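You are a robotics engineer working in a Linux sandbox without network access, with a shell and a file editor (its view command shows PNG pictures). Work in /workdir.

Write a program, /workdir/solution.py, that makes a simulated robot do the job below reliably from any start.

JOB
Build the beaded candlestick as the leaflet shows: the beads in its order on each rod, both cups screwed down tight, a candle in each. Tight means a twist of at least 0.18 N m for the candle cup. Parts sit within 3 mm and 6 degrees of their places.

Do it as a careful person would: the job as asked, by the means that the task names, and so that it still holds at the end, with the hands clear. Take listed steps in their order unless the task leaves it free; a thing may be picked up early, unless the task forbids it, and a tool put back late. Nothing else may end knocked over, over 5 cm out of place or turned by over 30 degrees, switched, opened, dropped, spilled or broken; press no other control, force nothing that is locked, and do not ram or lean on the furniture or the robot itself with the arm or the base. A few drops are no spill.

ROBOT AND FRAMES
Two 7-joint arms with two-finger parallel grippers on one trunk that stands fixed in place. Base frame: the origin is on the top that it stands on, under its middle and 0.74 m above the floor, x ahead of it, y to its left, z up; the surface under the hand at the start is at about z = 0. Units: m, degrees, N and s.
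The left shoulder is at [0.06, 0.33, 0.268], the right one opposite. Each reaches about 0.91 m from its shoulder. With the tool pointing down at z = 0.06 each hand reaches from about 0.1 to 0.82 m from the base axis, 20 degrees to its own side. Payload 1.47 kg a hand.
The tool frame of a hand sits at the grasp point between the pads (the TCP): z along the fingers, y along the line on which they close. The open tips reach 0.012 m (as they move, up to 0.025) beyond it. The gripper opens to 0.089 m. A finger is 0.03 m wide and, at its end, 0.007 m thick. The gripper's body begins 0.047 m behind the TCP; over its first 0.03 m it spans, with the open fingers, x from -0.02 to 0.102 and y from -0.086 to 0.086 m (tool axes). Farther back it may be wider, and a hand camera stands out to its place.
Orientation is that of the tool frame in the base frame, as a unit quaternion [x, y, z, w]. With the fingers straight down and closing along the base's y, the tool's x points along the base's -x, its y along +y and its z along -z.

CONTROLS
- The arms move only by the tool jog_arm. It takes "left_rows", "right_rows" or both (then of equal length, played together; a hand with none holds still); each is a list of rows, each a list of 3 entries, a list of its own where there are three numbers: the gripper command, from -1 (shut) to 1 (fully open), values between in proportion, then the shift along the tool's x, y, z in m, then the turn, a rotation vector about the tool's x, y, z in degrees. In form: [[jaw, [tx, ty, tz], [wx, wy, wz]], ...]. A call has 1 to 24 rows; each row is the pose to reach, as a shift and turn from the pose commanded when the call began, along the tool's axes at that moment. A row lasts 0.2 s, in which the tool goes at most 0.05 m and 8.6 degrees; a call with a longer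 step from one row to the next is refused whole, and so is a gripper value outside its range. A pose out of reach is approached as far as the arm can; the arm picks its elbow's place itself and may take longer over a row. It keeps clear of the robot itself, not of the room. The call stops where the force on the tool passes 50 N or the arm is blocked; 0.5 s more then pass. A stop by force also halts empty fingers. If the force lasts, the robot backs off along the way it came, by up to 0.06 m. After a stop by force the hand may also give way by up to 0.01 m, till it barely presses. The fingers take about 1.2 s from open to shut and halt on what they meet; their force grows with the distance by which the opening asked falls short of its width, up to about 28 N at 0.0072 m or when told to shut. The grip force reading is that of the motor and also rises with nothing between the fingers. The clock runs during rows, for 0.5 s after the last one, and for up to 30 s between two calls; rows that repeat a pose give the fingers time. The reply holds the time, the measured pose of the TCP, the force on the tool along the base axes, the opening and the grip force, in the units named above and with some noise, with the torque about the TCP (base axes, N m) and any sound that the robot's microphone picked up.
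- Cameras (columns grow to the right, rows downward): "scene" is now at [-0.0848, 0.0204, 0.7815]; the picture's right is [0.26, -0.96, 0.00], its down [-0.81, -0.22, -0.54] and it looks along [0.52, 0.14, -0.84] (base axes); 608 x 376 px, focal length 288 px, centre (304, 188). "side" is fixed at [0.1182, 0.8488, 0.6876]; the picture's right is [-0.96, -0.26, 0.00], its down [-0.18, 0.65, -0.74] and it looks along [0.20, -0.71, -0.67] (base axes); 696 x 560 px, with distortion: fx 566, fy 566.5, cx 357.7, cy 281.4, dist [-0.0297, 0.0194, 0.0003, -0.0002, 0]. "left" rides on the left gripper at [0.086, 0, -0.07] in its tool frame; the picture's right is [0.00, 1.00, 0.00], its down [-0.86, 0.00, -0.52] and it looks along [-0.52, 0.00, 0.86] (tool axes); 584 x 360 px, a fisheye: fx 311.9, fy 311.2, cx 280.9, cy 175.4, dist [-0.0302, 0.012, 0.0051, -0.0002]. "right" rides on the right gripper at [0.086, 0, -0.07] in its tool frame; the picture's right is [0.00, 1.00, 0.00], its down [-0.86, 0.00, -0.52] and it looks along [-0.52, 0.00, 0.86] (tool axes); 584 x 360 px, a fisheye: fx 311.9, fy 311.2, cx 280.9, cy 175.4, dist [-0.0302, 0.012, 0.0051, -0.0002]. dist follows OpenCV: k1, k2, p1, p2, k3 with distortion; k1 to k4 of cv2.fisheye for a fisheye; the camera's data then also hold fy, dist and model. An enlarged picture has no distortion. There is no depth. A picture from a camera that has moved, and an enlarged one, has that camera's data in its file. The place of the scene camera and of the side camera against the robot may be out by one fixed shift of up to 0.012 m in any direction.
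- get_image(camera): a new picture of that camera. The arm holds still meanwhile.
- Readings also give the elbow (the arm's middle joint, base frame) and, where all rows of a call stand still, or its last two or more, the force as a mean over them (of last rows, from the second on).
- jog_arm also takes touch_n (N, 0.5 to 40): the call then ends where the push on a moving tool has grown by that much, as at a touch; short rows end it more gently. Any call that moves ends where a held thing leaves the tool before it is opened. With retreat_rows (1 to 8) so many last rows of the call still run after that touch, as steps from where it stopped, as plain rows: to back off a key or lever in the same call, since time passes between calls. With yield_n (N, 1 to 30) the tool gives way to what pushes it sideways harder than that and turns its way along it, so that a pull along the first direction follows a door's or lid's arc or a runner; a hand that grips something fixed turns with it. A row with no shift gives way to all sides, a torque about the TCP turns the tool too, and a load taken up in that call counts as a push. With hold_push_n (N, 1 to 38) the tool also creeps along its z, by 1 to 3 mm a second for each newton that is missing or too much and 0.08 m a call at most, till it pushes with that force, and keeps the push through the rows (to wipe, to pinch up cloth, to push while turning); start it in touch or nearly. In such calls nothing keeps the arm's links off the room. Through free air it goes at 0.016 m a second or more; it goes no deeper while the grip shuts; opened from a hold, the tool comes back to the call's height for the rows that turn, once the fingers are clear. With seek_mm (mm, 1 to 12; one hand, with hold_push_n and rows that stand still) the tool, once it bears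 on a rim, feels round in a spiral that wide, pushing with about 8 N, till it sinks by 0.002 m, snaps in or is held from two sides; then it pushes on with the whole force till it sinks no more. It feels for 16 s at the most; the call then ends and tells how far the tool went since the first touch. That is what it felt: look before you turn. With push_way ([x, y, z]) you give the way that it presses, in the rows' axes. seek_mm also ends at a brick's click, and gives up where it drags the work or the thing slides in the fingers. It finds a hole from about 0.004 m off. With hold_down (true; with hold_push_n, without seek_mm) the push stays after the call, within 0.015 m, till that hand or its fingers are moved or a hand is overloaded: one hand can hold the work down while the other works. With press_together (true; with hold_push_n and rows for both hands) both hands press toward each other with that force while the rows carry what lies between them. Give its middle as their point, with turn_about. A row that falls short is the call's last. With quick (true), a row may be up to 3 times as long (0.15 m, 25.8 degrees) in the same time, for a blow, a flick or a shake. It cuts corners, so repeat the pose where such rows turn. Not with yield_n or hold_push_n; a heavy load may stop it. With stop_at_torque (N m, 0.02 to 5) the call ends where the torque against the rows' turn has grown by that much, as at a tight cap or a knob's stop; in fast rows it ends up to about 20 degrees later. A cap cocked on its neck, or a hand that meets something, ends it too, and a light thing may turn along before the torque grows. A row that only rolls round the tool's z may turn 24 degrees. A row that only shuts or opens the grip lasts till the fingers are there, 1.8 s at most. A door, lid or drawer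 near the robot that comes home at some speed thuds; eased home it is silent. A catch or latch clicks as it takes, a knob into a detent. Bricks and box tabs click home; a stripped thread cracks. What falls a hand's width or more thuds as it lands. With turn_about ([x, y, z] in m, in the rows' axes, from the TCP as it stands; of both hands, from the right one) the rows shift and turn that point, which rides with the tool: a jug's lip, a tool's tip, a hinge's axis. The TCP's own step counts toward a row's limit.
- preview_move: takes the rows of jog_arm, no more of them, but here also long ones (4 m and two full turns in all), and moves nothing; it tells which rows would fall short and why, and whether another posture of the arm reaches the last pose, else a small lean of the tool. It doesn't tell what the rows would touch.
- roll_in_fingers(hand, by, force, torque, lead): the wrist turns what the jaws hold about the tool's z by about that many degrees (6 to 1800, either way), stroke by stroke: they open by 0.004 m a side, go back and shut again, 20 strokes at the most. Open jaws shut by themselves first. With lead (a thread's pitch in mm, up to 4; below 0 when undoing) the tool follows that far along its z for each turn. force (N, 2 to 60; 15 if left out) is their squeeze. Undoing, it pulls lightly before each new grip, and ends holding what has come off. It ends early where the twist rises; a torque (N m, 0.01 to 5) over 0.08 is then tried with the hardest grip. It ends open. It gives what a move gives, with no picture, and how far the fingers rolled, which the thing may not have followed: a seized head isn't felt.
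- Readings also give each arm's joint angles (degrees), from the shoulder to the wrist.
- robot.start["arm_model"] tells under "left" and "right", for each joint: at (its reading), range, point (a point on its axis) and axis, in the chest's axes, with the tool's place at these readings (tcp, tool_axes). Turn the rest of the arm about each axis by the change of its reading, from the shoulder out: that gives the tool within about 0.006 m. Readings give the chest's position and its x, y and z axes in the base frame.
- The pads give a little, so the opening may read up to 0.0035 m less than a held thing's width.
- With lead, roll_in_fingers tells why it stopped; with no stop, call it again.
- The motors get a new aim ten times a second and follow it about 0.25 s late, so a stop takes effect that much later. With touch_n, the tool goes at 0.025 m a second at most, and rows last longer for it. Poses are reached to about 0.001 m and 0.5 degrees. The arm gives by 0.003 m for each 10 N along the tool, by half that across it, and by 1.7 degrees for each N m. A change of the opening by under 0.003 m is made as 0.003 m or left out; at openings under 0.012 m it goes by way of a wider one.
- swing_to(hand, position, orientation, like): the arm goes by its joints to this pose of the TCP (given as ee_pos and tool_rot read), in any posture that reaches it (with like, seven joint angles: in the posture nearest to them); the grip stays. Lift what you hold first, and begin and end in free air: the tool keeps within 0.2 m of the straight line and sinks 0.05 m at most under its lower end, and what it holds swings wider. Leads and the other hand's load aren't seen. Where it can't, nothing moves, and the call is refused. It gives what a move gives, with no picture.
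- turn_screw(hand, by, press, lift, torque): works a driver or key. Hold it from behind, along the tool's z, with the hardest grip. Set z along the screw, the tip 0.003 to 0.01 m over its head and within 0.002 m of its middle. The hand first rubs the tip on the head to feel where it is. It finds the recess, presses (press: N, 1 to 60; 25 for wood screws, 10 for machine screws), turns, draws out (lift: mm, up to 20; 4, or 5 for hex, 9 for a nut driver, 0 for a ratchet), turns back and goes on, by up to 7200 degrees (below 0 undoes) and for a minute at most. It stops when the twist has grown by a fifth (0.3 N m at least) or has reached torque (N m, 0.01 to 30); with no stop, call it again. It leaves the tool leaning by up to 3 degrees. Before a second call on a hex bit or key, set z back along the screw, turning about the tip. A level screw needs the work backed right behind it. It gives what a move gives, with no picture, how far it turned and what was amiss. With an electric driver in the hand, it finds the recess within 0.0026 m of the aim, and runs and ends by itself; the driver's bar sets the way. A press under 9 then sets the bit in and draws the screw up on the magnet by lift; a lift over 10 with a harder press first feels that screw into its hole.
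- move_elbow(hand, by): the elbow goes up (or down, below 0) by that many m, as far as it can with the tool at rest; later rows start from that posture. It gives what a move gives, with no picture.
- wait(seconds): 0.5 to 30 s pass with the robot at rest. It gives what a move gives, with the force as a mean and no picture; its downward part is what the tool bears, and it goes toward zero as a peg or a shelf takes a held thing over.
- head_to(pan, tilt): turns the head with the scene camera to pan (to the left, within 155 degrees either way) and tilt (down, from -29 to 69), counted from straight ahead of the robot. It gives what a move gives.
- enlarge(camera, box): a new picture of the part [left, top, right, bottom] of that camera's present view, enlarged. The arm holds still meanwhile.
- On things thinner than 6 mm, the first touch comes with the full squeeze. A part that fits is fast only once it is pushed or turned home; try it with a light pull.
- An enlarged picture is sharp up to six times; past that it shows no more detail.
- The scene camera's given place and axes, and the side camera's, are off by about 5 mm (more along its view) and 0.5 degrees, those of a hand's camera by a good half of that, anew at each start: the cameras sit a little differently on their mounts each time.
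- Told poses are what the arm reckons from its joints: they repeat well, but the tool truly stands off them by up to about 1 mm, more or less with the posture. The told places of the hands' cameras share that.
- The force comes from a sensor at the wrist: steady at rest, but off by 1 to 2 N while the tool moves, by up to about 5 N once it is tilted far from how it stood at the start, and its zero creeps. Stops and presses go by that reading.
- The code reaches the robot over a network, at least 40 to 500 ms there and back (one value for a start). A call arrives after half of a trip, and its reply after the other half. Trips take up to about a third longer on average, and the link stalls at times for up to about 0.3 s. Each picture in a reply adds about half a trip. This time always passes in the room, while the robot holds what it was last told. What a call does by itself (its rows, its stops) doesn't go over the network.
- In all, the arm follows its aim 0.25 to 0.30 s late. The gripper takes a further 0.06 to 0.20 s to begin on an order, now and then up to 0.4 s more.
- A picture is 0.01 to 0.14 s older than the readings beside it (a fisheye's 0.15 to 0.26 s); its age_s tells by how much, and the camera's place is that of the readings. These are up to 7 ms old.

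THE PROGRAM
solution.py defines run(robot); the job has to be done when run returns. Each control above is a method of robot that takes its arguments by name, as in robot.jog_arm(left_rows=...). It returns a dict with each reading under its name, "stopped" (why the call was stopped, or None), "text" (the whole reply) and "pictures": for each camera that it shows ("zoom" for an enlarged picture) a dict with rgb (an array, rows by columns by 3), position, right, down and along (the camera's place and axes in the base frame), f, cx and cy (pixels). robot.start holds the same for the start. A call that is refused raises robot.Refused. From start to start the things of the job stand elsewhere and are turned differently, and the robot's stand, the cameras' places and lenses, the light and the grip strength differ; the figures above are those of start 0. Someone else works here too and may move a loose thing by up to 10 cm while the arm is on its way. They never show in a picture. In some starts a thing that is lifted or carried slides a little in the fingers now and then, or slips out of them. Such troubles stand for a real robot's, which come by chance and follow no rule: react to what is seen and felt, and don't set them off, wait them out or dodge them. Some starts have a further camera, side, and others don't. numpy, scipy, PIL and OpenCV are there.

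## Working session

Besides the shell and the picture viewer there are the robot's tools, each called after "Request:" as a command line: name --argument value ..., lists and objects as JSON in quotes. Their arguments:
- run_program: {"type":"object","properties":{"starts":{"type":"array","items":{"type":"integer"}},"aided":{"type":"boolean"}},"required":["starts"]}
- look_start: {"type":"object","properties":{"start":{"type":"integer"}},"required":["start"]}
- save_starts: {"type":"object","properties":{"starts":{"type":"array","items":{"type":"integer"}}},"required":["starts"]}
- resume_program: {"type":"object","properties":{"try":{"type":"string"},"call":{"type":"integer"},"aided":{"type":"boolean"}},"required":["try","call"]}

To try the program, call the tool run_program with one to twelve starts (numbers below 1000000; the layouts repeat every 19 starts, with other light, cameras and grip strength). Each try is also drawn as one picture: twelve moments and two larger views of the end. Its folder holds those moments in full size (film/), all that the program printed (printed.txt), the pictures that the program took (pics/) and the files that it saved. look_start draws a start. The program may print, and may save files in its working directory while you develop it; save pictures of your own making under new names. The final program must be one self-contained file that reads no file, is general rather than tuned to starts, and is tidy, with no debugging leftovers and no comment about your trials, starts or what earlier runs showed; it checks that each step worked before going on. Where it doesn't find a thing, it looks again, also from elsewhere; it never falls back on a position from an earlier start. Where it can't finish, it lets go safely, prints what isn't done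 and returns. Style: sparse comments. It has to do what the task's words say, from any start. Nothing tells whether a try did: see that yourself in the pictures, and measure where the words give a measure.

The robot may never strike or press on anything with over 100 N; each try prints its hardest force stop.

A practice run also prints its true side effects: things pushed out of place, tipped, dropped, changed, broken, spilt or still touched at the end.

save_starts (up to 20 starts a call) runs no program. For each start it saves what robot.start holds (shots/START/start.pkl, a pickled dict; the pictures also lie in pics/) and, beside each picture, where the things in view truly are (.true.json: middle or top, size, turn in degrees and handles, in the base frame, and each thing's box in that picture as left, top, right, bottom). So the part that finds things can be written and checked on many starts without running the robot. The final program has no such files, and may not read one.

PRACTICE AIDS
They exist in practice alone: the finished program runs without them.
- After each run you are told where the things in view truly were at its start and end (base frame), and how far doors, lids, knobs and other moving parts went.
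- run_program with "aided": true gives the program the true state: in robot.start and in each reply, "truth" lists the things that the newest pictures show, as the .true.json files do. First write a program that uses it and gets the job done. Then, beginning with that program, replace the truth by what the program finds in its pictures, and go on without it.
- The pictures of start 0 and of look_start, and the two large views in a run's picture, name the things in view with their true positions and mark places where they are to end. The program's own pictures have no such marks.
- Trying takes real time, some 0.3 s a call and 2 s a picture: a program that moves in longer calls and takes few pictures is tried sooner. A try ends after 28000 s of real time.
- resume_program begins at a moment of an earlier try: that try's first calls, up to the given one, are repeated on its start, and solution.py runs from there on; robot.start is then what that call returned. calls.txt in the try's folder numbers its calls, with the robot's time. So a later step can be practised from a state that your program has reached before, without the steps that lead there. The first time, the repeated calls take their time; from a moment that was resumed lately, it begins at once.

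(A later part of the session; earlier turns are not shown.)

```bash
cd /workdir; cat src/55_world.py src/60_plan.py
```

```text
# ---------------------------------------------------------------- what stands on the table

TALL, SHORT = 0, 1
ROD_NAMES = ("tall", "short")
LEAFLET_ORDER = ((SPACER, ROUND, DISC, BARREL, DISC, ROUND, SMALL, SPACER, DISH, CUP),
                 (SPACER, BARREL, DISC, SMALL, ROUND, SPACER, DISH, CUP))
TIP_HEIGHTS, FIRST_SEAT, CUP_ENTRY = (0.172, 0.136), 0.017, 0.002
PEGS = list(product((-0.06, 0, 0.06), (-0.1, -0.043, 0.014))) + [(0.008, 0.088), (-0.058, 0.088)]
RING = (0.066, 0.088)


class Stand:
    """The base plate with its two rods and what is on them."""

    def __init__(self):
        self.stacks, self.tight, self.tips = ([], []), [False, False], []

    def stand_on(self, plate, way):
        self.tips = [plate.world((way * x, 0), z) for x, z in zip((0.05, -0.05), TIP_HEIGHTS)]

    @property
    def plate(self):
        along = self.tips[TALL] - self.tips[SHORT]
        return Slab(np.mean(self.tips, 0)[:2], math.atan2(along[1], along[0]), PLATE_HALF, PLATE_TOP)

    def seats(self, rod):
        """The height of each part's bottom, and of the next one's."""
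        seats = [FIRST_SEAT]
        for kind in self.stacks[rod]:
            if kind is CUP and not self.tight[rod]:
                seats[-1] = TIP_HEIGHTS[rod] - CUP_ENTRY
            seats.append(seats[-1] + {DISH: 0.005, CUP: 0.015}.get(kind, kind.height))
        return seats

    def parts(self, rod):
        return [Part(kind, np.r_[self.tips[rod][:2], seat - kind.bottom], UP)
                for kind, seat in zip(self.stacks[rod], self.seats(rod))]

    def mouth(self, rod):
        """Where the next part's bottom enters: the rod's tip or the cup's rim."""
        if CUP in self.stacks[rod]:
            return self.parts(rod)[self.stacks[rod].index(CUP)].at + CUP.top * UP
        return self.tips[rod]

    def landmark(self, rod):
        """The shape by which the mouth is found, and its place."""
        if CUP in self.stacks[rod]:
            return CUP, self.mouth(rod) - CUP.top * UP
        bare = TIP_HEIGHTS[rod] - self.seats(rod)[-1]
        return next(end for end in ROD_ENDS if -end.bottom < bare), self.tips[rod]

    def balls(self, rod):
        tip = self.tips[rod]
        shaft = np.linspace(tip - 0.003 * UP, tip * (1, 1, 0), 50)
        collar = tip * (1, 1, 0) + circles((0.011, FIRST_SEAT), 16)[0]
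        return np.vstack([as_balls(shaft, 0.003), as_balls(collar, 0)] + [part.balls for part in self.parts(rod)])

    @property
    def top(self):
        return max([TIP_HEIGHTS[TALL]] + [part.at[2] + part.kind.top for rod in (TALL, SHORT) for part in self.parts(rod)[-1:]])

    def support(self, views):
        """How well the pictures show the rods' ends and the uppermost parts where they are thought to be."""
        shifts, total = grid(0.004, 0.001), 0.0
        for rod in (TALL, SHORT):
            for shape, at in [self.landmark(rod)] + [(part.kind, part.at) for part in self.parts(rod)[-1:]]:
                total += pose_scores(shape, views, at + shifts, UP + 0 * shifts, 0.0006)[1].max()
        return total


class World:
    def __init__(self, room):
        self.room, self.stand, self.boards, self.parts, self.surveys = room, Stand(), [], [], 0

    @property
    def slabs(self):
        return self.boards + ([self.stand.plate] if self.stand.tips else [])

    def things(self, but=None):
        """Balls round everything on the table."""
        balls = [part.balls for part in self.parts if part is not but]
        balls += [as_balls(slab.rim(0.005)[0] - 0.003 * UP, 0) for slab in self.slabs]
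        for board, side in zip(self.boards, (-1, 1)):
            balls.append(as_balls(board.world(np.multiply(PEGS, (1, side)), board.top + 0.004), 0.0025))
            ring = circles([(0.017, 0.016), (0.012, 0.016), (0.017, 0.008)], 22)[0]
            balls.append(as_balls(board.world(np.multiply(RING, (1, side)), board.top) + ring, 0.0005))
        balls += [self.stand.balls(rod) for rod in range(len(self.stand.tips))]
        return np.vstack(balls + [np.zeros((0, 4))])

    def headroom(self):
        """Large balls over wherever the rods may be, to keep the swings above them."""
        middle = self.stand.plate.middle if self.stand.tips else (0.3, 0.13)
        return as_balls(grid(0.1, 0.05) + np.r_[middle, self.stand.top - 0.055], 0.055)

    def read(self, views, held):
        """Finds the boards, the base and the loose parts."""
        self.boards = sorted(slab_guesses(views, BOARD_HALF, BOARD_TOP, [], 2), key=lambda board: board.middle[1])
        options = []
        for plate, way in product(slab_guesses(views, PLATE_HALF, PLATE_TOP, self.boards, 2), (1, -1)):
            self.stand.stand_on(plate, way)
            options.append((self.stand.support(views) + 2 * plate.score, self.stand.tips))
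        self.stand.tips = max(options, key=lambda option: option[0])[1]
        free = self.room.gap(TABLE) > 0.005
        for rod, tip in enumerate(self.stand.tips):
            free &= np.linalg.norm((TABLE - tip)[..., :2], axis=-1) > 0.018
            for view, part in product(views, self.stand.parts(rod)):
                view.hide(part.at + 1.1 * part.kind.hull)
        used = self.stand.stacks[TALL] + self.stand.stacks[SHORT] + held
        self.parts = find_parts(views, self.slabs, free, {kind: kind.count - used.count(kind) for kind in KINDS})


# ---------------------------------------------------------------- choosing grasps

LEANS = np.arange(-90, 51, 10)
SIGHT_LEAN = -46
GRIP_HEIGHTS = {DISH: (0.004,), CUP: (0.007,), CANDLE: (0.018, 0.006, -0.006)}
FINGER_PLAY = 0.004

Grasp = namedtuple("Grasp", "cost part p R hold opening")
Approach = namedtuple("Approach", "cost hand q high low R")


class Hold:
    """A part between the fingers, in the tool's frame."""

    def __init__(self, kind, at, axis):
        self.kind, self.at, self.axis, self.failures = kind, at, axis, 0

    @property
    def key(self):
        return tuple(np.round(np.r_[self.at * 10, self.axis], 2))

    @property
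    def bottom(self):
        return self.at + self.kind.bottom * self.axis

    @property
    def hull(self):
        return self.at + self.kind.hull @ frame_on(self.axis).T

    @property
    def balls(self):
        reach = max(self.kind.height / 2 - 0.6 * self.kind.radius, 0)
        return as_balls(self.at + np.linspace(-reach, reach, 6)[:, None] * self.axis, 1.08 * self.kind.radius)

    @property
    def boxes(self):
        low, high = self.hull.min(0), self.hull.max(0)
        middles, halves = hand_boxes(2 * self.kind.radius)
        return np.vstack([middles, (low + high) / 2]), np.vstack([halves, (high - low) / 2])

    @property
    def releasing(self):
        return hand_boxes(2 * (self.kind.radius + FINGER_PLAY), 2 * self.kind.radius)


def turn_between(a, b):
    """The least rotation that takes one direction to another."""
    normal = np.cross(a, b)
    return Rotation.from_rotvec(unit(normal) * math.atan2(np.linalg.norm(normal), a @ b)).as_matrix()


def angle_between(a, b):
    return np.degrees(np.arccos(np.clip((a * b).sum(-1), -1, 1)))


def grasp_options(part, space, play):
    """Grasps that close across a part's axis and stay above the ground, with what they cost before clearance counts."""
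    kind, opening = part.kind, 2 * (part.kind.radius + play)
    corners, tip = box_corners(hand_boxes(opening, 2 * kind.radius)), tip_reach(2 * kind.radius)
    spots = np.array(list(product(GRIP_HEIGHTS.get(kind, (0,)), (-0.011, -0.008, -0.004, 0, 0.004, 0.008, 0.011),
                                  (0.016, 0.012, 0.009, 0.007, 0.0055, 0.0045))))
    margin = np.minimum(0.0147 - np.abs(spots[:, 1]), spots[:, 2] - 0.001)
    spot_cost = 1.6 * (np.maximum(0.009 - margin, 0) / 0.0055) ** 2 + 4 * np.abs(spots[:, 1]) - 10 * spots[:, 2]
    side = unit(np.cross(UP, part.axis) + (1e-6, 0, 0))
    options = []
    for up, lean in product((part.axis, -part.axis)[:1 + kind.is_bead], LEANS):
        R = np.stack([side, np.cross(up, side), up], 1) @ about(2, np.radians(np.arange(0, 360, 15))) @ tool_down(0, lean)
        axis = tool_down(0, lean)[2]
        middles = np.column_stack([spots[:, 1], 0 * margin, tip - spots[:, 2]]) - spots[:, :1] * axis
        holds = [Hold(kind, middle, axis) for middle in middles]
        for R in R[(R[:, 2, 2] < -0.3) & (np.abs(R[:, 2, 1]) < 0.55)]:
            p, lowest = part.at - middles @ R.T, corners[np.argsort(corners @ R[2])[:24]] @ R.T
            clear = (space.ground_gap(p[:, None] + lowest).min(1) > 0.0002).reshape(-1, 6)
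            cost = spot_cost + 0.8 * abs(math.sin(math.radians(lean - SIGHT_LEAN))) + 1.5 * abs(R[2, 1])
            for i in (6 * np.arange(len(clear)) + clear.argmax(1))[clear.any(1)]:
                options.append(Grasp(cost[i], part, p[i], R, holds[i], opening))
    return options


def with_clearance(grasps, space, least):
    """Those of one part's grasps that the hand can come down to, with a cost for tight ones."""
    part, boxes = grasps[0].part, hand_boxes(grasps[0].opening, 2 * grasps[0].part.kind.radius)
    p, R = np.array([grasp.p for grasp in grasps]), np.array([grasp.R for grasp in grasps])
    gap = np.full(len(p), 1.0)
    for rise in (0, 0.008, 0.02, 0.04, 0.07, 0.11, 0.15):
        rows = np.flatnonzero(gap > least)
        if len(rows):
            at = p[rows] + rise * UP
            own = boxes_to_balls(at, R[rows], (boxes[0][4:], boxes[1][4:]), part.balls)
            gap[rows] = np.minimum.reduce([gap[rows], space.hand_gap(at, R[rows], boxes, 0.01), np.where(own > 0, 1, -1)])
    return [grasp._replace(cost=grasp.cost + 1.2 * (max(0.006 - g, 0) / 0.006) ** 2)
            for grasp, g in zip(grasps, gap) if g > least]


def approach(space, low, R, rise, boxes, near):
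    """A posture at a height or a shift from a tool pose from which the arm comes straight to it, or None."""
    high = low + (rise if np.ndim(rise) else rise * UP)
    for q, cost, _ in zip(*ranked_postures(space, high, R, boxes, near), range(3)):
        end, share = follow_line(space, q, low, R, boxes)
        if share == 1:
            return Approach(cost + 20 * max(0.02 - space.arm_gap(end[None], boxes)[0], 0), space.hand, q, high, low, R)
    return None


class Placer:
    """Finds how a hand lowers a held part onto one rod."""

    def __init__(self, stand, rod, spaces, near):
        self.stand, self.rod, self.spaces, self.near = stand, rod, spaces, near
        self.mouth, self.seat = stand.mouth(rod), stand.seats(rod)[-1]
        self.own, self.hover = stand.balls(rod), stand.top + 0.025
        self.postures, self.depths, self.plans = {}, {}, {}

    def tcp(self, hold, R, z):
        """Where the tool is with the part's bottom over the mouth at heights z."""
        return self.mouth * (1, 1, 0) + np.multiply.outer(z, UP) - R @ hold.bottom

    def heights(self, kind):
        """The heights of the part's bottom from where it may first be let go down to where it is home."""
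        if kind is CUP:
            return np.array([self.mouth[2] - CUP_ENTRY - 0.002])
        first = max(self.mouth[2] - (0.014 if kind is CANDLE else 0.025), self.seat + 0.005)
        return np.linspace(first, self.seat + 0.001, int((first - self.seat) / 0.004) + 2)

    def fall_cost(self, kind, z):
        fall = z - self.heights(kind)[-1]
        return 5 * fall + 25 * max(fall - 0.06, 0)

    def deepest(self, hold):
        """How low the part gets before the hand meets this rod or its beads, or None."""
        if hold.key not in self.depths:
            R, z = frame_on(hold.axis).T, self.heights(hold.kind)
            clear = np.cumprod(boxes_to_balls(self.tcp(hold, R, z), R, hold.releasing, self.own) > 0.002)
            self.depths[hold.key] = z[clear.sum() - 1] if clear[0] else None
        return self.depths[hold.key]

    def ranked(self, hand, hold):
        if (hand, hold.key[3:]) not in self.postures:
            found = []
            for R in about(2, np.radians(np.arange(0, 360, 20))) @ frame_on(hold.axis).T:
                q, cost = ranked_postures(self.spaces[hand], self.tcp(hold, R, self.hover), R, hold.boxes, self.near[hand])
                found += [(c, posture, R) for c, posture in zip(cost[:1], q)]
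            self.postures[hand, hold.key[3:]] = sorted(found, key=lambda option: option[0])
        return self.postures[hand, hold.key[3:]]

    def lowest(self, hand, hold, q, R, start):
        """How low the part gets from a posture that holds it at a height over the mouth; None if not low enough."""
        space, deepest = self.spaces[hand], self.deepest(hold)
        if deepest is None:
            return None
        z = np.linspace(start, deepest, int((start - deepest) / 0.012) + 2)
        p = self.tcp(hold, R, z)
        need = np.minimum(0.007, boxes_to_balls(p, R, hold.releasing, self.own) - 1e-5)
        last = max(np.cumprod(space.hand_gap(p, R, hold.releasing, 0.005) > need).sum() - 1, 0)
        lowest = start + (z[last] - start) * follow_line(space, q, p[last], R, hold.boxes)[1]
        return lowest if lowest < self.heights(hold.kind)[0] + 1e-6 else None

    def plan(self, hand, hold):
        """The best approach, or None; its low end is where the part is let go."""
        if (hand, hold.key) not in self.plans:
            best, deepest = None, self.deepest(hold)
            for cost, q, R in self.ranked(hand, hold) if deepest else ():
                if best and 0.4 * cost + self.fall_cost(hold.kind, deepest) > best.cost - 0.05:
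                    break
                lowest = self.lowest(hand, hold, q, R, self.hover)
                if lowest and (not best or 0.4 * cost + self.fall_cost(hold.kind, lowest) < best.cost):
                    best = Approach(0.4 * cost + self.fall_cost(hold.kind, lowest), hand, q,
                                    self.tcp(hold, R, self.hover), self.tcp(hold, R, lowest), R)
            self.plans[hand, hold.key] = best
        return self.plans[hand, hold.key]


def choose_grasp(parts, spaces_without, placer, rise, near, play, least):
    """The best grasp on any of the parts and the approach to it, or None."""
    spaces = {part: spaces_without(part) for part in parts}
    options = [grasp._replace(cost=grasp.cost + part.reluctance(grasp.R))
               for part in parts for grasp in grasp_options(part, spaces[part][None], play)]
    options.sort(key=lambda grasp: grasp.cost)
    best, best_cost, reaches = None, np.inf, {}
    for start in range(0, len(options), 200):
        if options[start].cost + 0.9 > best_cost:
            break
        chunk = []
        for part in parts:
            own = [grasp for grasp in options[start:start + 200] if grasp.part is part]
            chunk += with_clearance(own, spaces[part][None], least) if own else []
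        if placer:
            chunk = [grasp for grasp in chunk if placer.deepest(grasp.hold)]
        fall = [placer.fall_cost(grasp.hold.kind, placer.deepest(grasp.hold)) if placer else 0 for grasp in chunk]
        for extra, grasp in sorted(zip(fall, chunk), key=lambda pair: pair[0] + pair[1].cost):
            if grasp.cost + extra + 0.7 > best_cost:
                break
            for hand in HANDS:
                key, space = (hand, grasp.part, grasp.R.tobytes()), spaces[grasp.part][hand]
                if key not in reaches:
                    boxes = grasp.hold.releasing
                    free = (space.hand_gap(grasp.p + np.outer((0, rise / 2, rise), UP), grasp.R, boxes, 0.01) > least).all()
                    reaches[key] = free and approach(space, grasp.p, grasp.R, rise, boxes, near[hand])
                down = reaches[key]
                if not down or grasp.cost + extra + 0.4 * down.cost + 0.2 > best_cost:
                    continue
                onto = placer.plan(hand, grasp.hold) if placer else down._replace(cost=0)
                if onto and grasp.cost + 0.4 * down.cost + onto.cost < best_cost:
                    best, best_cost = (grasp, down), grasp.cost + 0.4 * down.cost + onto.cost
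    return best


def visible_share(p, R, boxes, balls, targets):
    """For the tool at n places, the share of the target points that its camera sees past the hand and the balls."""
    local = (targets - p[:, None]) @ R
    rays = MOUNT_AT + (local - MOUNT_AT)[:, :, None] * np.linspace(0.15, 0.95, 28)[:, None]
    gap = reduce(np.minimum, (box_distance(np.moveaxis(rays, -1, 0), *box) for box in list(zip(*boxes))[:11]))
    for ball in balls:
        gap = np.minimum(gap, np.linalg.norm(rays - ball[:3], axis=-1) - ball[3])
    pixel = fisheye_pixel(local)
    return ((gap.min(-1) > 0.002) & (np.abs(pixel - (292, 180)) < (200, 160)).all(-1)).mean(1)
```

```bash
cd /workdir; sed -n 1,330p src/70_job.py
```

```text
# ---------------------------------------------------------------- the job

STATIONS = {"left": (0.62, 0.52, 0.42, 0.32, 0.22, 0.12), "right": (0.02, -0.08, -0.18, -0.28, -0.36)}
TILES = ([85, 0, 290, 205], [272, 0, 477, 205])
TIGHT_TWIST, ASKED_TWIST = 0.22, 0.3


class Lost(Trouble):
    """Something isn't where it was last seen."""


class Job:
    def __init__(self, robot):
        self.rig, self.world = Rig(robot), None
        self.held, self.rest, self.calibrated = dict.fromkeys(HANDS), {}, set()

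    # getting about

    def space(self, hand, things=None, other_arm=None):
        return Space(hand, self.world.room, self.world.slabs, self.world.things() if things is None else things,
                     self.rig.balls(other(hand)) if other_arm is None else other_arm)

    def spaces(self, but=None):
        """Each arm's free space while the other one rests, and under None that of a hand alone."""
        things = self.world.things(but)
        spaces = {hand: self.space(hand, things, whole_arm_balls(other(hand), self.rest[other(hand)], FULL_OPEN))
                  for hand in HANDS}
        return {**spaces, None: self.space("left", things, np.zeros((0, 4)))}

    def boxes(self, hand):
        return self.held[hand].boxes if self.held[hand] else hand_boxes(self.rig.width(hand))

    def near(self):
        return {hand: self.rig.joints(hand) for hand in HANDS}

    def swing(self, hand, q):
        self.rig.swing(self.space(hand, np.vstack([self.world.things(), self.world.headroom()])), q, self.boxes(hand))

    def go(self, hand, poses):
        """Swings to the best of some (place, axes, cost)."""
        space, boxes, options = self.space(hand), self.boxes(hand), []
        for p, R, extra in poses:
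            if space.hand_gap(np.array([p]), R, boxes)[0] > 0.01:
                q, cost = ranked_postures(space, p, R, boxes, self.rig.joints(hand))
                options += list(zip(cost[:1] + extra, q))
        for _, q in sorted(options, key=lambda option: option[0])[:4]:
            with suppress(Trouble):
                self.swing(hand, q)
                return q
        raise Trouble(f"the {hand} hand finds no way")

    def park(self, hand):
        if hand in self.rest:
            if np.abs(self.rig.joints(hand) - self.rest[hand]).max() < 0.15:
                return
            with suppress(Trouble):
                return self.swing(hand, self.rest[hand])
        side = 1 if hand == "left" else -1
        self.rest[hand] = self.go(hand, [
            (np.array([x, side * y, z]), tool_down(side * yaw, tilt), -3 * (z + y))
            for x, y, z, yaw, tilt in product((0.2, 0.26), (0.3, 0.35, 0.42), (0.3, 0.42), (0, 60, -60), (0, 25))])

    def is_clear(self, space, waypoints, R):
        """Whether hand and arm get through straight moves from here."""
        hand, boxes = space.hand, self.boxes(space.hand)
        q, (at, R0) = self.rig.joints(hand), self.rig.aim[hand]
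        least = min(0.007, space.hand_gap(at[None], R0, boxes)[0] - 0.001)
        for p in waypoints:
            line = np.linspace(at, p, int(np.linalg.norm(p - at) / 0.008) + 2)[1:]
            if space.hand_gap(line, R, boxes).min() < least:
                return False
            at, (q, share) = p, follow_line(space, q, p, R, boxes)
            if share < 1:
                return False
        return True

    def way_to(self, space, p, R):
        """Waypoints to a place nearby, straight or over what is between; or None."""
        at = self.rig.aim[space.hand][0]
        arches = [[np.r_[at[:2], z], np.r_[p[:2], z], p] for z in max(at[2], p[2]) + np.array([0, 0.04, 0.1])]
        return next((way for way in [[p]] + arches if self.is_clear(space, way, R)), None)

    def feel_along(self, hand, way, R):
        for p in way:
            if self.rig.line(hand, p, R, touch_n=6):
                self.check_hold(hand)
                raise Lost(f"the {hand} hand met something")

    def travel(self, hand, p, R):
        way = self.way_to(self.space(hand), p, R)
        if way is None:
            raise Trouble("no clear line for the hand")
        self.feel_along(hand, way, R)

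    def rise(self, hand):
        """Lifts a hand straight up till it is above the rods, or as far as the arm goes."""
        (p, R), boxes = self.rig.aim[hand], self.boxes(hand)
        lift = self.world.stand.top + 0.02 - p[2] - (box_corners(boxes) @ R[2]).min()
        if lift > 0.005:
            share = follow_line(self.space(hand), self.rig.joints(hand), p + lift * UP, R, boxes)[1]
            if share and self.rig.line(hand, p + share * lift * UP, touch_n=12):
                self.check_hold(hand)
                raise Lost(f"the {hand} hand caught on something")

    def check_hold(self, hand):
        hold = self.held[hand]
        if hold and self.rig.width(hand) < 0.6 * min(2 * hold.kind.radius, hold.kind.height):
            self.held[hand] = None
            raise Lost(f"the {hold.kind.name} slipped out of the fingers")

    # looking

    def peek(self, hand, bases, R, targets, before=()):
        """Moves to where the targets show, near one of the bases and away from earlier views, and takes a picture."""
        ring = np.vstack([(0, 0, 0), circles([(r, 0) for r in (0.02, 0.033, 0.046, 0.06, 0.075)], 12)[0]])
        places, hold, space = (np.array(bases)[:, None] + ring).reshape(-1, 3), self.held[hand], self.space(hand)
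        balls = hold.balls if hold else ()
        cost = 8 * np.linalg.norm(places - bases[0], axis=1) - 4 * visible_share(places, R, self.boxes(hand), balls, targets)
        for view in before:
            middle = targets.mean(0)
            cost += 0.08 * np.maximum(20 - angle_between(unit(places + R @ MOUNT_AT - middle), unit(view.at - middle)), 0)
        cost[space.hand_gap(places, R, self.boxes(hand)) < 0.007] = np.inf
        for i in np.argsort(cost)[:min(30, np.isfinite(cost).sum())]:
            way = self.way_to(space, places[i], R)
            if way:
                self.feel_along(hand, way, R)
                self.check_hold(hand)
                p, R = self.rig.pose(hand)
                shown = targets.mean(0) + 0.01 * CORNERS + (targets - targets.mean(0))[:, None]
                return self.rig.look(hand, np.vstack([shown.reshape(-1, 3)] + ([p + hold.hull @ R.T] if hold else [])))
        raise Trouble("no place to look from")

    def read_room(self):
        views = []
        for pan, tilt in ((8, 60), (-10, 52), (25, 52)):
            self.rig.call("head_to", pan=pan, tilt=tilt)
            views.append(self.rig.enlarge("scene", [60, 40, 548, 342]))
            side = side_wall(views)
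            back = side and back_wall(views, side)
            if back:
                leaflet = find_leaflet(views, np.array([back - 0.235, side + 0.687, 0]), (0.07, 0.11), 0.004)
                return Room(side + 0.015, back, *leaflet)
        raise Trouble("the walls weren't found")

    def measure_wall(self):
        """The right elbow works close to the side wall, so the right hand has a closer look at it."""
        room = self.world.room
        self.go("right", [((0.33, -0.28, 0.42) - R @ MOUNT_AT, R, abs(turn) * 0.03) for turn in range(-30, 31, 15)
                          for R in [tool_down(turn - 90, -16)]])
        wall = side_wall([self.rig.enlarge("right", [90, 0, 470, 200])])
        if wall and abs(wall - room.side_wall) < 0.05:
            room.side_wall = wall + 0.003

    def calibrate(self, hand):
        rig, views = self.rig, []
        for opening, sides in ((FULL_OPEN, (1, -1)), (0.03, (0,))):
            width = rig.grip(hand, opening)
            p, R = rig.pose(hand)
            for side in sides:
                middle = (0, side * (width / 2 + 0.003), tip_reach(width) - 0.016)
                views.append(rig.look(hand, p + (middle + CORNERS * (0.013, 0.022, 0.013)) @ R.T))
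        offset, share = mount_error(views)
        if share > 0.3:
            rig.offset[hand] = offset
            self.calibrated.add(hand)

    def tiles(self, hand, sway):
        """Pictures of one hand's half of the table from above."""
        views = []
        for i, y in enumerate(STATIONS[hand]):
            camera = np.array([0.31 + 0.05 * (-1) ** (i + sway), y + 0.02 * math.sin(2 * sway), 0.38])
            with suppress(Trouble):
                self.go(hand, [(camera - R @ MOUNT_AT, R, abs(turn) * 0.03) for yaw, turn in product((90, -90), range(-30, 31, 15))
                               for R in [tool_down(yaw + turn, -16)]])
                if hand not in self.calibrated:
                    self.calibrate(hand)
                if not self.held[hand] and self.rig.opening[hand] < FULL_OPEN:
                    self.rig.grip(hand, FULL_OPEN)
                views += [self.rig.enlarge(hand, box) for box in TILES]
        if not views:
            raise Trouble(f"the {hand} hand can't look at the table")
        self.rig.grey[hand] = table_tone(views)
        for view in views:
            view.grey = np.r_[np.median(tones(view.rgb[::8, ::8])[..., 0]), self.rig.grey[hand][1:]]
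        return [view.without(1.15 * self.held[hand].hull) for view in views] if self.held[hand] else views

    def survey(self):
        world, room, views = self.world, self.world.room, []
        for hand in HANDS:
            self.park(other(hand))
            views += self.tiles(hand, world.surveys)
        self.park("right")
        room.leaflet, room.leaflet_yaw = find_leaflet(views, room.leaflet, (0.03, 0.03), 0.003)
        for view in views:
            view.hide_room(room)
        world.read(views, [hold.kind for hold in self.held.values() if hold])
        world.surveys += 1

    # taking parts

    def choose(self, parts, rod):
        """The grasp and approach for one of the parts, fit for putting it on the rod unless that is None."""
        stand = self.world.stand
        placer = None if rod is None else Placer(stand, rod, self.spaces(), self.near())
        for rise, play, least in ((stand.top + 0.025, FINGER_PLAY, 0.001), (0.11, FINGER_PLAY, 0.001), (0.11, 0.0025, -0.0015)):
            best = choose_grasp(parts, self.spaces, placer, rise, self.near(), play, least)
            if best:
                return best
        return None

    def pick(self, grasp, down):
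        rig, world, hand, part = self.rig, self.world, down.hand, grasp.part
        kind = part.kind
        self.park(other(hand))
        rig.grip(hand, grasp.opening)
        self.swing(hand, down.q)
        views, targets = [], part.at + kind.hull[::5] @ frame_on(part.axis).T
        for _ in range(2):
            views.append(self.peek(hand, grasp.p + np.outer((0.055, 0.085, 0.12, 0.17), UP), grasp.R, targets, views))
        seen = locate_closely(part, views, world.slabs)
        note("seen", kind.name, seen.at, seen.axis, "d", (seen.at - part.at) * 1000, "edges %.2f colour %.2f" % (seen.edges, seen.colour))
        if seen.score < 0.3:
            raise Lost(f"the {kind.name} isn't where it was")
        # A small shift is the survey's own error, which the neighbours share.
        close = np.linalg.norm((seen.at - part.at)[:2]) < 0.004
        shifted = settled(seen, world.slabs, np.r_[(part if close else seen).at[:2], seen.at[2]])
        shift = np.clip(seen.at - shifted.at, (-1, -1, -0.001), (1, 1, 0.0003))
        shifted.failed, world.parts[world.parts.index(part)] = part.failed, shifted
        space = self.spaces(shifted)[None]
        alike = [option for option in grasp_options(shifted, space, grasp.opening / 2 - kind.radius)
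                 if np.trace(option.R.T @ grasp.R) > 2.88 and option.hold.axis @ grasp.hold.axis > 0.999
                 and abs((option.hold.at - grasp.hold.at) @ grasp.hold.axis) < 0.008]
        alike = alike and with_clearance(alike, space, min(0.001, grasp.opening / 2 - kind.radius - 0.004))
        if not alike:
            raise Trouble(f"the {kind.name} lies otherwise than it seemed")
        grasp = min(alike, key=lambda option: option.cost + 60 * np.linalg.norm(option.hold.at - grasp.hold.at)
                    + 3 - np.trace(option.R.T @ grasp.R))
        p, R = grasp.p + shift, grasp.R
        self.travel(hand, np.r_[p[:2], max(rig.aim[hand][0][2], p[2] + 0.05)], R)
        rig.line(hand, p, touch_n=5)
        note("down", (rig.pose(hand)[0] - p) * 1000, rig.force(hand), "hold", grasp.hold.at, grasp.hold.axis)
        if rig.pose(hand)[0][2] > p[2] + 0.002:
            raise Trouble(f"the fingers didn't get round the {kind.name}")
        width = rig.grip(hand, 0)
        note("grip", width, rig.force(hand))
        if abs(width - 2 * kind.radius) > 0.0025:
            rig.grip(hand, grasp.opening)
            raise Lost(f"the fingers missed the {kind.name}")
        p, R = rig.pose(hand)
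        self.held[hand] = Hold(kind, (seen.at - p) @ R * (1, 0, 1), grasp.hold.axis)
        world.parts.remove(shifted)
        self.rise(hand)
        self.check_hold(hand)

    def set_down(self, hand):
        """Puts the held part on a free spot of the table, as near upright as the hand gets it."""
        rig, world, hold = self.rig, self.world, self.held[hand]
        space, spots = self.space(hand), TABLE[48:180:8, ::8].reshape(-1, 3)
        spots = spots[np.linalg.norm(spots - SHOULDER[hand] * (1, 1, 0), axis=1) < 0.55]
        room = np.minimum.reduce([ball_gaps(as_balls(spots, 0)[:, None], np.vstack([space.things[::3], TRUNK_BALLS])),
                                  world.room.gap(spots)] + [slab.outside(spots) for slab in world.slabs])
        spots = spots[np.argsort(-np.minimum(room, 0.08) + 0.1 * np.abs(spots - (0.33, 0.1, 0)).sum(1))[:6]]
        turns = [tool_down(0, tilt) for tilt in range(-70, 31, 5)]
        ups = [(R @ hold.axis)[2] for R in turns]
        tilts = np.degrees(np.arccos(np.clip(np.abs(ups) if hold.kind.is_bead else ups, -1, 1)))
        unsteady = tilts if hold.kind is DISH else np.minimum(tilts, np.abs(tilts - 90) + 6)
        for k, spot, yaw in product(np.argsort(unsteady), spots, np.radians(np.arange(0, 360, 30))):
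            R = about(2, yaw) @ turns[k]
            low = spot - R @ hold.at + hold.kind.depth_below(R @ hold.axis) * UP
            low[2] = max(low[2], -(box_corners(hold.releasing) @ R[2]).min())
            if space.hand_gap(low + np.outer((0.001, 0.05, 0.1, 0.2), UP), R, hold.releasing, 0.01).min() > 0.008:
                down = approach(space, low, R, world.stand.top + 0.025, hold.boxes, rig.joints(hand))
                if down:
                    self.swing(hand, down.q)
                    rig.line(hand, low + 0.006 * UP, touch_n=4)
                    rig.line(hand, low, speed=0.01, touch_n=3)
                    self.let_go(hand)
                    return
        raise Trouble("no room to put the part down")

    def let_go(self, hand):
        self.rig.grip(hand, 2 * (self.held[hand].kind.radius + FINGER_PLAY))
        self.held[hand] = None
        self.rise(hand)

    def fetch(self, kind, rod):
        """Takes a part of a kind; or moves one, or what is in its way, to where it can be taken."""
        parts = [part for part in self.world.parts if part.kind is kind]
        if not parts:
            raise Lost(f"no {kind.name} is to be seen")
        best = self.choose(parts, rod)
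        direct = bool(best)
        best = best or self.choose(parts, None)
        if not best:
            neighbours = sorted((part for part in self.world.parts if part not in parts),
                                key=lambda part: min(np.linalg.norm(part.at - wanted.at) for wanted in parts))
            best = next(filter(None, (self.choose([part], None) for part in neighbours[:3])), None)
        if not best:
            raise Lost(f"no {kind.name} can be gripped")
        grasp, down = best
        note("grasp", kind.name, down.hand, "at", grasp.part.at, grasp.part.axis, "cost %.2f" % grasp.cost, "z", grasp.R[:, 2], direct)
        try:
            self.pick(grasp, down)
        except Trouble:
            grasp.part.failed.append(grasp.R)
            raise
        if not direct:
            self.set_down(down.hand)
            raise Lost(f"a {grasp.part.kind.name} was moved to get at it")

    # putting parts on

    def aim_at(self, hand, rod, onto):
        """Looks at the rod's mouth and at the held part; returns how far above its nominal height the mouth shows."""
        stand, hold = self.world.stand, self.held[hand]
        shape, at = stand.landmark(rod)
        targets = at + shape.hull[::3] + 0.003 * unit(shape.hull[::3] * (1, 1, 0))
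        views, shown = [], []
        for low in (0, stand.top + 0.01 - stand.mouth(rod)[2]):
            views.append(self.peek(hand, onto.high - np.outer((low, low / 2, -0.02), UP), onto.R, targets, views))
            hold.at, hold.axis, share = locate_held(hold, views)
            shown = [view.without(hold.at + 1.05 * (hold.hull - hold.at)) for view in views]
            fit = locate_upright(shape, shown, at, 0.009)
            note("aim", "hold", hold.at * 1000, hold.axis, "%.2f" % share, "mouth", fit.at, (fit.at - at) * 1000, "%.2f" % fit.share)
            if fit.share < 0.3:
                raise Lost("the rod isn't where it was")
        if share < 0.3:
            raise Trouble(f"the {hold.kind.name} doesn't show well in the fingers")
```

```bash
cd /workdir; sed -n 331,600p src/70_job.py; cat dev/build.sh dev/rec.py dev/common.py dev/cap.py
```

```text
        stand.tips[rod][:2] = fit.at[:2]
        return fit.at[2] - at[2]

    def put_on(self, hand, rod):
        rig, stand, hold = self.rig, self.world.stand, self.held[hand]
        kind = hold.kind
        self.park(other(hand))
        onto = Placer(stand, rod, self.spaces(), self.near()).plan(hand, hold)
        if not onto:
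            hold.failures += 9
            raise Trouble(f"the {kind.name} can't go on as it is held")
        self.swing(hand, onto.q)
        higher = self.aim_at(hand, rod, onto)
        if angle_between(onto.R @ hold.axis, UP) > 15:
            raise Trouble(f"the {kind.name} has turned in the fingers")
        R, placer = turn_between(onto.R @ hold.axis, UP) @ onto.R, Placer(stand, rod, self.spaces(), self.near())
        mouth, trim = placer.mouth + higher * UP, higher * UP
        self.travel(hand, placer.tcp(hold, R, mouth[2] + 0.012), R)
        lowest = placer.lowest(hand, hold, rig.joints(hand), R, mouth[2] + 0.012)
        if lowest is None:
            raise Trouble(f"the {kind.name} can't be lowered as it is held")

        def lower(z, **options):
            stop = rig.line(hand, placer.tcp(hold, R, z) + trim, R, **options)
            self.check_hold(hand)
            p, turned = rig.pose(hand)
            return stop, mouth - (p + turned @ hold.bottom)

        stop, off = lower(placer.mouth[2] + 0.003, speed=0.03, touch_n=4)
        trim[:2] += off[:2]
        lower(placer.mouth[2] + 0.003)
        free = rig.force(hand)
        for _ in range(3):
            stop, off = lower(max(placer.mouth[2] - 0.008, lowest), speed=0.008, touch_n=3.5)
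            push = rig.force(hand) - free
            note("enter", stop, off * 1000, push)
            entered = off[2] > 0.0012 if kind is CUP else off[2] > 0.0045
            if entered:
                break
            trim[:2] += np.clip(0.0004 * push[:2], -0.0008, 0.0008)
            lower(placer.mouth[2] - off[2] + 0.002)
        else:
            raise Trouble(f"the {kind.name} didn't go on")
        for _ in range(3 if kind is not CUP else 0):
            stop, off = lower(lowest, touch_n=6)
            note("lower", stop, off * 1000, rig.force(hand) - free, "fall %.3f" % (mouth[2] - off[2] - placer.seat))
            if not stop or mouth[2] - off[2] < lowest + 0.005:
                break
        stand.stacks[rod].append(kind)
        self.let_go(hand)
        self.confirm(hand, rod)

    def confirm(self, hand, rod):
        """Sees that the newest part sits on its rod; in doubt, looks for it on the table."""
        stand, views = self.world.stand, []
        part, (p, R) = stand.parts(rod)[-1], self.rig.aim[hand]
        kind = part.kind
        for _ in range(2):
            with suppress(Trouble):
                views.append(self.peek(hand, p + np.outer((0, 0.03), UP), R, part.at + kind.hull[::5], views))
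                fit = locate_upright(kind, views, part.at, 0.005)
                colour = colour_share(kind, views, fit.at, UP)
                note("confirm", (fit.at - part.at) * 1000, "%.2f %.2f" % (fit.share, colour))
                if fit.share > 0.25 and colour > 0.3:
                    return
        stand.stacks[rod].pop()
        self.survey()
        loose = sorted((part for part in self.world.parts if part.kind is kind), key=lambda part: part.score)
        missing = kind.count - (stand.stacks[TALL] + stand.stacks[SHORT]).count(kind)
        if len(loose) == missing and loose[0].score > 0.42:
            raise Trouble(f"the {kind.name} didn't stay on")
        stand.stacks[rod].append(kind)
        if len(loose) == missing:
            self.world.parts.remove(loose[0])

    def recover(self, trouble, attempt):
        note("TROUBLE", trouble)
        print("trouble:", trouble)
        lost = isinstance(trouble, Lost) or attempt % 3 == 2
        for hand in HANDS:
            try:
                self.rise(hand)
                self.check_hold(hand)
            except Lost:
                lost = True
        for hand, hold in self.held.items():
            if hold:
                hold.failures += 1
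                if hold.failures > 3:
                    self.set_down(hand)
                    lost = True
        if lost:
            self.survey()

    def persist(self, step):
        """Runs a step till it works, looking again after each trouble."""
        for attempt in range(10):
            try:
                return step()
            except Trouble as trouble:
                reason = trouble
            with suppress(Trouble):
                self.recover(reason, attempt)
        raise reason

    def add(self, rod):
        """Brings the next part of the leaflet onto a rod."""
        stack = self.world.stand.stacks[rod]
        kind, count = (LEAFLET_ORDER[rod] + (CANDLE,))[len(stack)], len(stack)

        def step():
            for hand, hold in self.held.items():
                if hold and hold.kind is not kind:
                    self.set_down(hand)
                    raise Lost("a part was put down")
            if len(stack) == count:
                if not any(self.held.values()):
                    self.fetch(kind, rod)
                self.put_on(next(hand for hand in HANDS if self.held[hand]), rod)
            if kind is CUP:
                self.tighten(rod)

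        self.persist(step)

    # screwing the cups down

    def plan_screwing(self, rod):
        """The approaches of the hand that turns the cup and of the one that holds the base down."""
        stand, shut = self.world.stand, hand_boxes(0)
        cup, plate, rise = stand.parts(rod)[-1], stand.plate, stand.top + 0.025
        low, boxes = cup.at + 0.024 * UP, hand_boxes(2 * CUP.radius + 0.012)
        sweep = as_balls(low + circles([(0.085, 0.076), (0.04, 0.06), (0.04, 0.12)], 16)[0], 0.035)
        things, corners, presses = self.world.things(), box_corners(shut)[:16], []
        for (x, y), yaw, tilt, roll in product(product((0, 0.02 if rod == SHORT else -0.02), (0.024, -0.024)),
                                               range(0, 360, 30), (38, 50), range(0, 360, 90)):
            R = tool_down(yaw, tilt) @ about(2, math.radians(roll))
            tips = corners @ R.T
            p = plate.world((x, y), plate.top) - tips[tips[:, 2] < tips[:, 2].min() + 0.002].mean(0)
            presses.append((p, R))
        space = self.space("left", np.vstack([things, sweep]), np.zeros((0, 4)))
        p, R = (np.array(column) for column in zip(*presses))
        gap = np.min([space.hand_gap(p + 0.012 * UP - back * R[:, :, 2], R, shut, 0.01) for back in (0, 0.03, 0.07, 0.12)], 0)
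        presses = [presses[i] for i in np.argsort(-gap)[:(gap > 0.008).sum()]]
        best, best_cost = None, np.inf
        for hand, space in list(self.spaces().items())[:2]:
            overs = [approach(space, low, tool_down(yaw), 0.07, boxes, self.rig.joints(hand)) for yaw in range(0, 360, 30)]
            overs = [over._replace(cost=over.cost + 0.3 * abs(over.q[6])) for over in overs if over]
            if not overs:
                continue
            over, helper = min(overs, key=lambda over: over.cost), other(hand)
            arm = whole_arm_balls(hand, over.q, 0.04) + (0, 0, 0, 0.015)
            space, found = self.space(helper, things, np.vstack([arm, arm - (0, 0, 0.07, 0), sweep])), 0
            for p, R in presses:
                high = p + 0.012 * UP - 0.16 * R[:, 2]
                if found < 12 and space.hand_gap(np.linspace(p + 0.012 * UP, high, 6), R, shut, 0.01).min() > 0.008:
                    press = approach(space, p, R, high - p, shut, self.rig.joints(helper))
                    found += bool(press)
                    if press and over.cost + press.cost < best_cost:
                        best, best_cost = (over, press), over.cost + press.cost
        if not best:
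            raise Trouble("the hands can't both get at the candlestick")
        return best

    def twist(self, hand):
        """Turns the cup on with the hardest grip and returns the twist that it stood."""
        rig = self.rig
        rig.aim[hand] = rig.pose(hand)
        opening, (p, R) = rig.opening[hand], rig.aim[hand]
        if abs(rig.grip(hand, 0) - 2 * CUP.radius) > 0.003:
            rig.grip(hand, opening)
            raise Lost("the cup isn't between the fingers")
        before = rig.state[hand + "_wrist_torque"][2]
        rig.call("jog_arm", **{hand + "_rows": [[-1, [0, 0, 0], [0, 0, 1.0 * k]] for k in range(1, 15)]}, stop_at_torque=ASKED_TWIST)
        twist = rig.state[hand + "_wrist_torque"][2] - before
        note("twist", twist, rig.state["stopped"])
        rig.grip(hand, opening)
        rig.aim[hand] = rig.pose(hand)
        return twist

    def tighten(self, rod):
        rig, stand = self.rig, self.world.stand
        over, press = self.plan_screwing(rod)
        hand, helper = over.hand, press.hand
        note("screw", hand, np.degrees(over.q), "press", press.low, press.R[:, 2], np.degrees(press.q))
        self.park(helper)
        rig.grip(hand, 2 * CUP.radius + 0.012)
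        self.swing(hand, over.q)
        cup, views = stand.parts(rod)[-1], []
        for _ in range(2):
            views.append(self.peek(hand, over.low + np.outer((0.05, 0.08), UP), over.R, cup.at + CUP.hull[::5], views))
        fit = locate_upright(CUP, views, cup.at, 0.009)
        note("cup", (fit.at - cup.at) * 1000, "%.2f" % fit.share)
        if fit.share < 0.3:
            raise Lost("the cup isn't where it was")
        stand.tips[rod][:2] = fit.at[:2]
        self.travel(hand, over.low + fit.at - cup.at + 0.05 * UP, over.R)
        rig.grip(helper, 0)
        self.swing(helper, press.q)
        try:
            self.feel_along(helper, [press.low + 0.012 * UP], press.R)
            if not rig.line(helper, press.low - 0.006 * UP, speed=0.01, touch_n=3):
                raise Lost("the base isn't under the finger")
            rig.call("jog_arm", **{helper + "_rows": [[-1, [0, 0, 0], [0, 0, 0]]] * 8},
                     hold_push_n=15, hold_down=True, push_way=(-press.R[2]).tolist())
            rig.aim[helper] = rig.pose(helper)
            note("pressing", rig.pose(helper)[0] - press.low, rig.force(helper))
            last = locate_upright(CUP, [rig.look(hand, fit.at + 1.3 * CUP.hull)], fit.at, 0.004)
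            note("cup again", (last.at - fit.at) * 1000, "%.2f" % last.share)
            self.feel_along(hand, [over.low + (last.at if last.share > 0.3 else fit.at) - cup.at], over.R)
            for _ in range(8):
                reply = rig.call("roll_in_fingers", hand=hand, by=1080, lead=1, torque=ASKED_TWIST, force=15)
                rig.aim[hand], rig.opening[hand] = rig.pose(hand), rig.width(hand)
                note("rolled", reply.get("fingers rolled"), reply["stopped"], rig.pose(hand)[0], rig.force(helper))
                if reply["stopped"] and self.twist(hand) > TIGHT_TWIST:
                    stand.tight[rod] = True
                    break
        finally:
            rig.line(hand, rig.aim[hand][0] + 0.04 * UP, touch_n=12)
            rig.line(helper, rig.aim[helper][0] + 0.012 * UP)
            rig.line(helper, press.high, press.R, touch_n=12)
            self.rise(helper)
        if not stand.tight[rod]:
            raise Trouble("the cup didn't get tight")

    def build(self):
        self.world = World(self.read_room())
        with suppress(Trouble):
            self.park("right")
            self.measure_wall()
        self.persist(self.survey)
        for step in range(len(LEAFLET_ORDER[TALL])):
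            for rod in (TALL, SHORT):
                if step < len(LEAFLET_ORDER[rod]):
                    self.add(rod)
        for rod in (SHORT, TALL):
            self.add(rod)

    def finish(self):
        for hand in HANDS:
            with suppress(Trouble):
                self.rise(hand)
                if self.held[hand]:
                    self.set_down(hand)
                self.park(hand)

    def report(self):
        for rod, name in enumerate(ROD_NAMES):
            stand = self.world.stand if self.world else Stand()
            missing = [kind.name for kind in (LEAFLET_ORDER[rod] + (CANDLE,))[len(stand.stacks[rod]):]]
            if CUP in stand.stacks[rod] and not stand.tight[rod]:
                missing.insert(0, "tightening the cup")
            print(f"{name} rod: " + ("not done: " + ", ".join(missing) if missing else "done"))


def run(robot):
    job = Job(robot)
    try:
        job.build()
    except Trouble as trouble:
        print("Stopped:", trouble)
    if job.world:
        job.finish()
    job.report()
#!/bin/bash
cd /workdir; cat src/*.py dev/rec.py dev/common.py ${1:-dev/e.py} > solution.py; python3 -c "import ast;ast.parse(open('solution.py').read())"

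# ---- dev recorder
import pickle, time, sys, traceback
class Rec:
    def __init__(s,robot):
        s.robot=robot; s.start=robot.start; s.Refused=robot.Refused; s.f=open('calls.pkl','wb'); s.n=0; s.last_t=0; s.txt=open('log.txt','w'); s.t0=time.time()
        s.dump('start',{},robot.start)
    def dump(s,name,k,r):
        r=dict(r); r['pictures']={c:{a:(cv2.imencode('.webp',b[...,::-1],[cv2.IMWRITE_WEBP_QUALITY,97])[1].tobytes() if a=='rgb' else b) for a,b in p.items()} for c,p in r.get('pictures',{}).items()}
        pickle.dump((name,k,r),s.f); s.f.flush()
    def __getattr__(s,name):
        def f(**k):
            s.n+=1
            try: r=getattr(s.robot,name)(**k)
            except s.Refused as e:
                s.dump(name,k,{'refused':str(e)}); note('REFUSED',name,e); raise
            s.dump(name,k,r); s.last_t=r.get('t',s.last_t)
            if r.get('stopped'): note('stopped',name,r['stopped'][:75])
            for l in r['text'].split('\n'):
                if any(w in l for w in('sound','leant','hear','left the','thud','crack','click')): note('TEXT',l[:200])
            return r
        return f
REC=None
def note(*a):
    if REC: print('[%d %.0fs]'%(REC.n,time.time()-REC.t0),*a,file=REC.txt,flush=True)
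    else: print(*a)
np.set_printoptions(precision=4,suppress=True,linewidth=200)
_run=run
_enl=Rig.enlarge
def _enlarge(self,camera,box):
    v=_enl(self,camera,box); v.index=REC.n; v.offset=self.offset[camera]; v.hidden=None; return v
Rig.enlarge=_enlarge
_wo=View.without
def _without(self,local):
    v=_wo(self,local); v.hidden=local; return v
View.without=_without
CAP=open('cap.pkl','wb')
def _enc(a):
    if isinstance(a,View): return ('View',a.index,a.offset,a.grey,a.hidden)
    if isinstance(a,Kind): return ('Kind',a.name)
    if isinstance(a,Shape): return ('Rod',ROD_ENDS.index(a))
    if isinstance(a,(Part,Hold,Slab,Room)): return (type(a).__name__,{k:_enc(b) for k,b in a.__dict__.items() if k not in('balls','failed')})
    if isinstance(a,list): return [_enc(b) for b in a]
    return a
def _cap(name):
    f=globals()[name]
    def g(*a,**k):
        pickle.dump((name,REC.n,_enc(list(a)),k),CAP); CAP.flush(); return f(*a,**k)
    globals()[name]=g
for _n in('locate_closely','locate_held','locate_upright'): _cap(_n)
_read=World.read
def _wread(self,views,held):
    pickle.dump(('read',REC.n,_enc([self.room,views,held,[list(s) for s in self.stand.stacks],list(self.stand.tight)]),{}),CAP)
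    _read(self,views,held)
    pickle.dump(('world',REC.n,_enc([self.room,self.boards,list(self.stand.tips),self.parts]),{}),CAP); CAP.flush()
    note('survey tips',self.stand.tips,len(self.parts),'weak',[(p.kind.name,p.at.round(3).tolist(),round(float(p.score),2)) for p in self.parts if p.score<0.4])
World.read=_wread
def run(robot):
    global REC
    REC=Rec(robot)
    try: _run(REC)
    except Exception:
        note(traceback.format_exc()); print(traceback.format_exc()[-600:])
    note('END t',REC.last_t); print('calls',REC.n,'t',REC.last_t,'real %.0f'%(time.time()-REC.t0))
from sv import *
import os
class Cap:
    """Replays captured perception inputs of a run."""
    def __init__(s,run):
        s.run=run; s.C=calls(run); s.items=[]
        with open(f'/workdir/runs/{run}/cap.pkl','rb') as f:
            while True:
                try: s.items.append(pickle.load(f))
                except EOFError: break
    def view(s,i,offset=np.zeros(6),grey=None,hidden=None):
        class Fake: Refused=Exception
        f=Fake(); f.start=next(c[2] for c in s.C[i::-1] if 'left_ee_pos' in c[2]); rig=Rig(f); n,k,r=s.C[i]
        f.enlarge=lambda **kk:{'pictures':{'zoom':decode(r['pictures']['zoom'])}}
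        rig.offset[k['camera']]=offset; v=rig.enlarge(k['camera'],k['box']); v.index=i
        if grey is not None: v.grey=grey
        return v if hidden is None else v.without(hidden)
    def dec(s,a):
        if isinstance(a,list): return [s.dec(b) for b in a]
        if isinstance(a,tuple) and a and isinstance(a[0],str):
            if a[0]=='View': return s.view(*a[1:])
            if a[0]=='Kind': return KN[a[1]]
            if a[0]=='Rod': return ROD_ENDS[a[1]]
            d={k:s.dec(b) for k,b in a[1].items()}
            if a[0]=='Part':
                p=Part(d['kind'],d['at'],d['axis']); p.__dict__.update(d); return p
            o=globals()[a[0]].__new__(globals()[a[0]]); o.__dict__.update(d); return o
        return a
    def get(s,name,ns=None):
        for n,i,a,k in s.items:
            if n==name and (ns is None or i in ns): yield i,s.dec(a),k
def shade(v):
    v=copy.copy(v); v.rgb=np.where(v.open[...,None]>0,v.rgb,v.rgb//2+np.uint8([0,0,90])); return v
```

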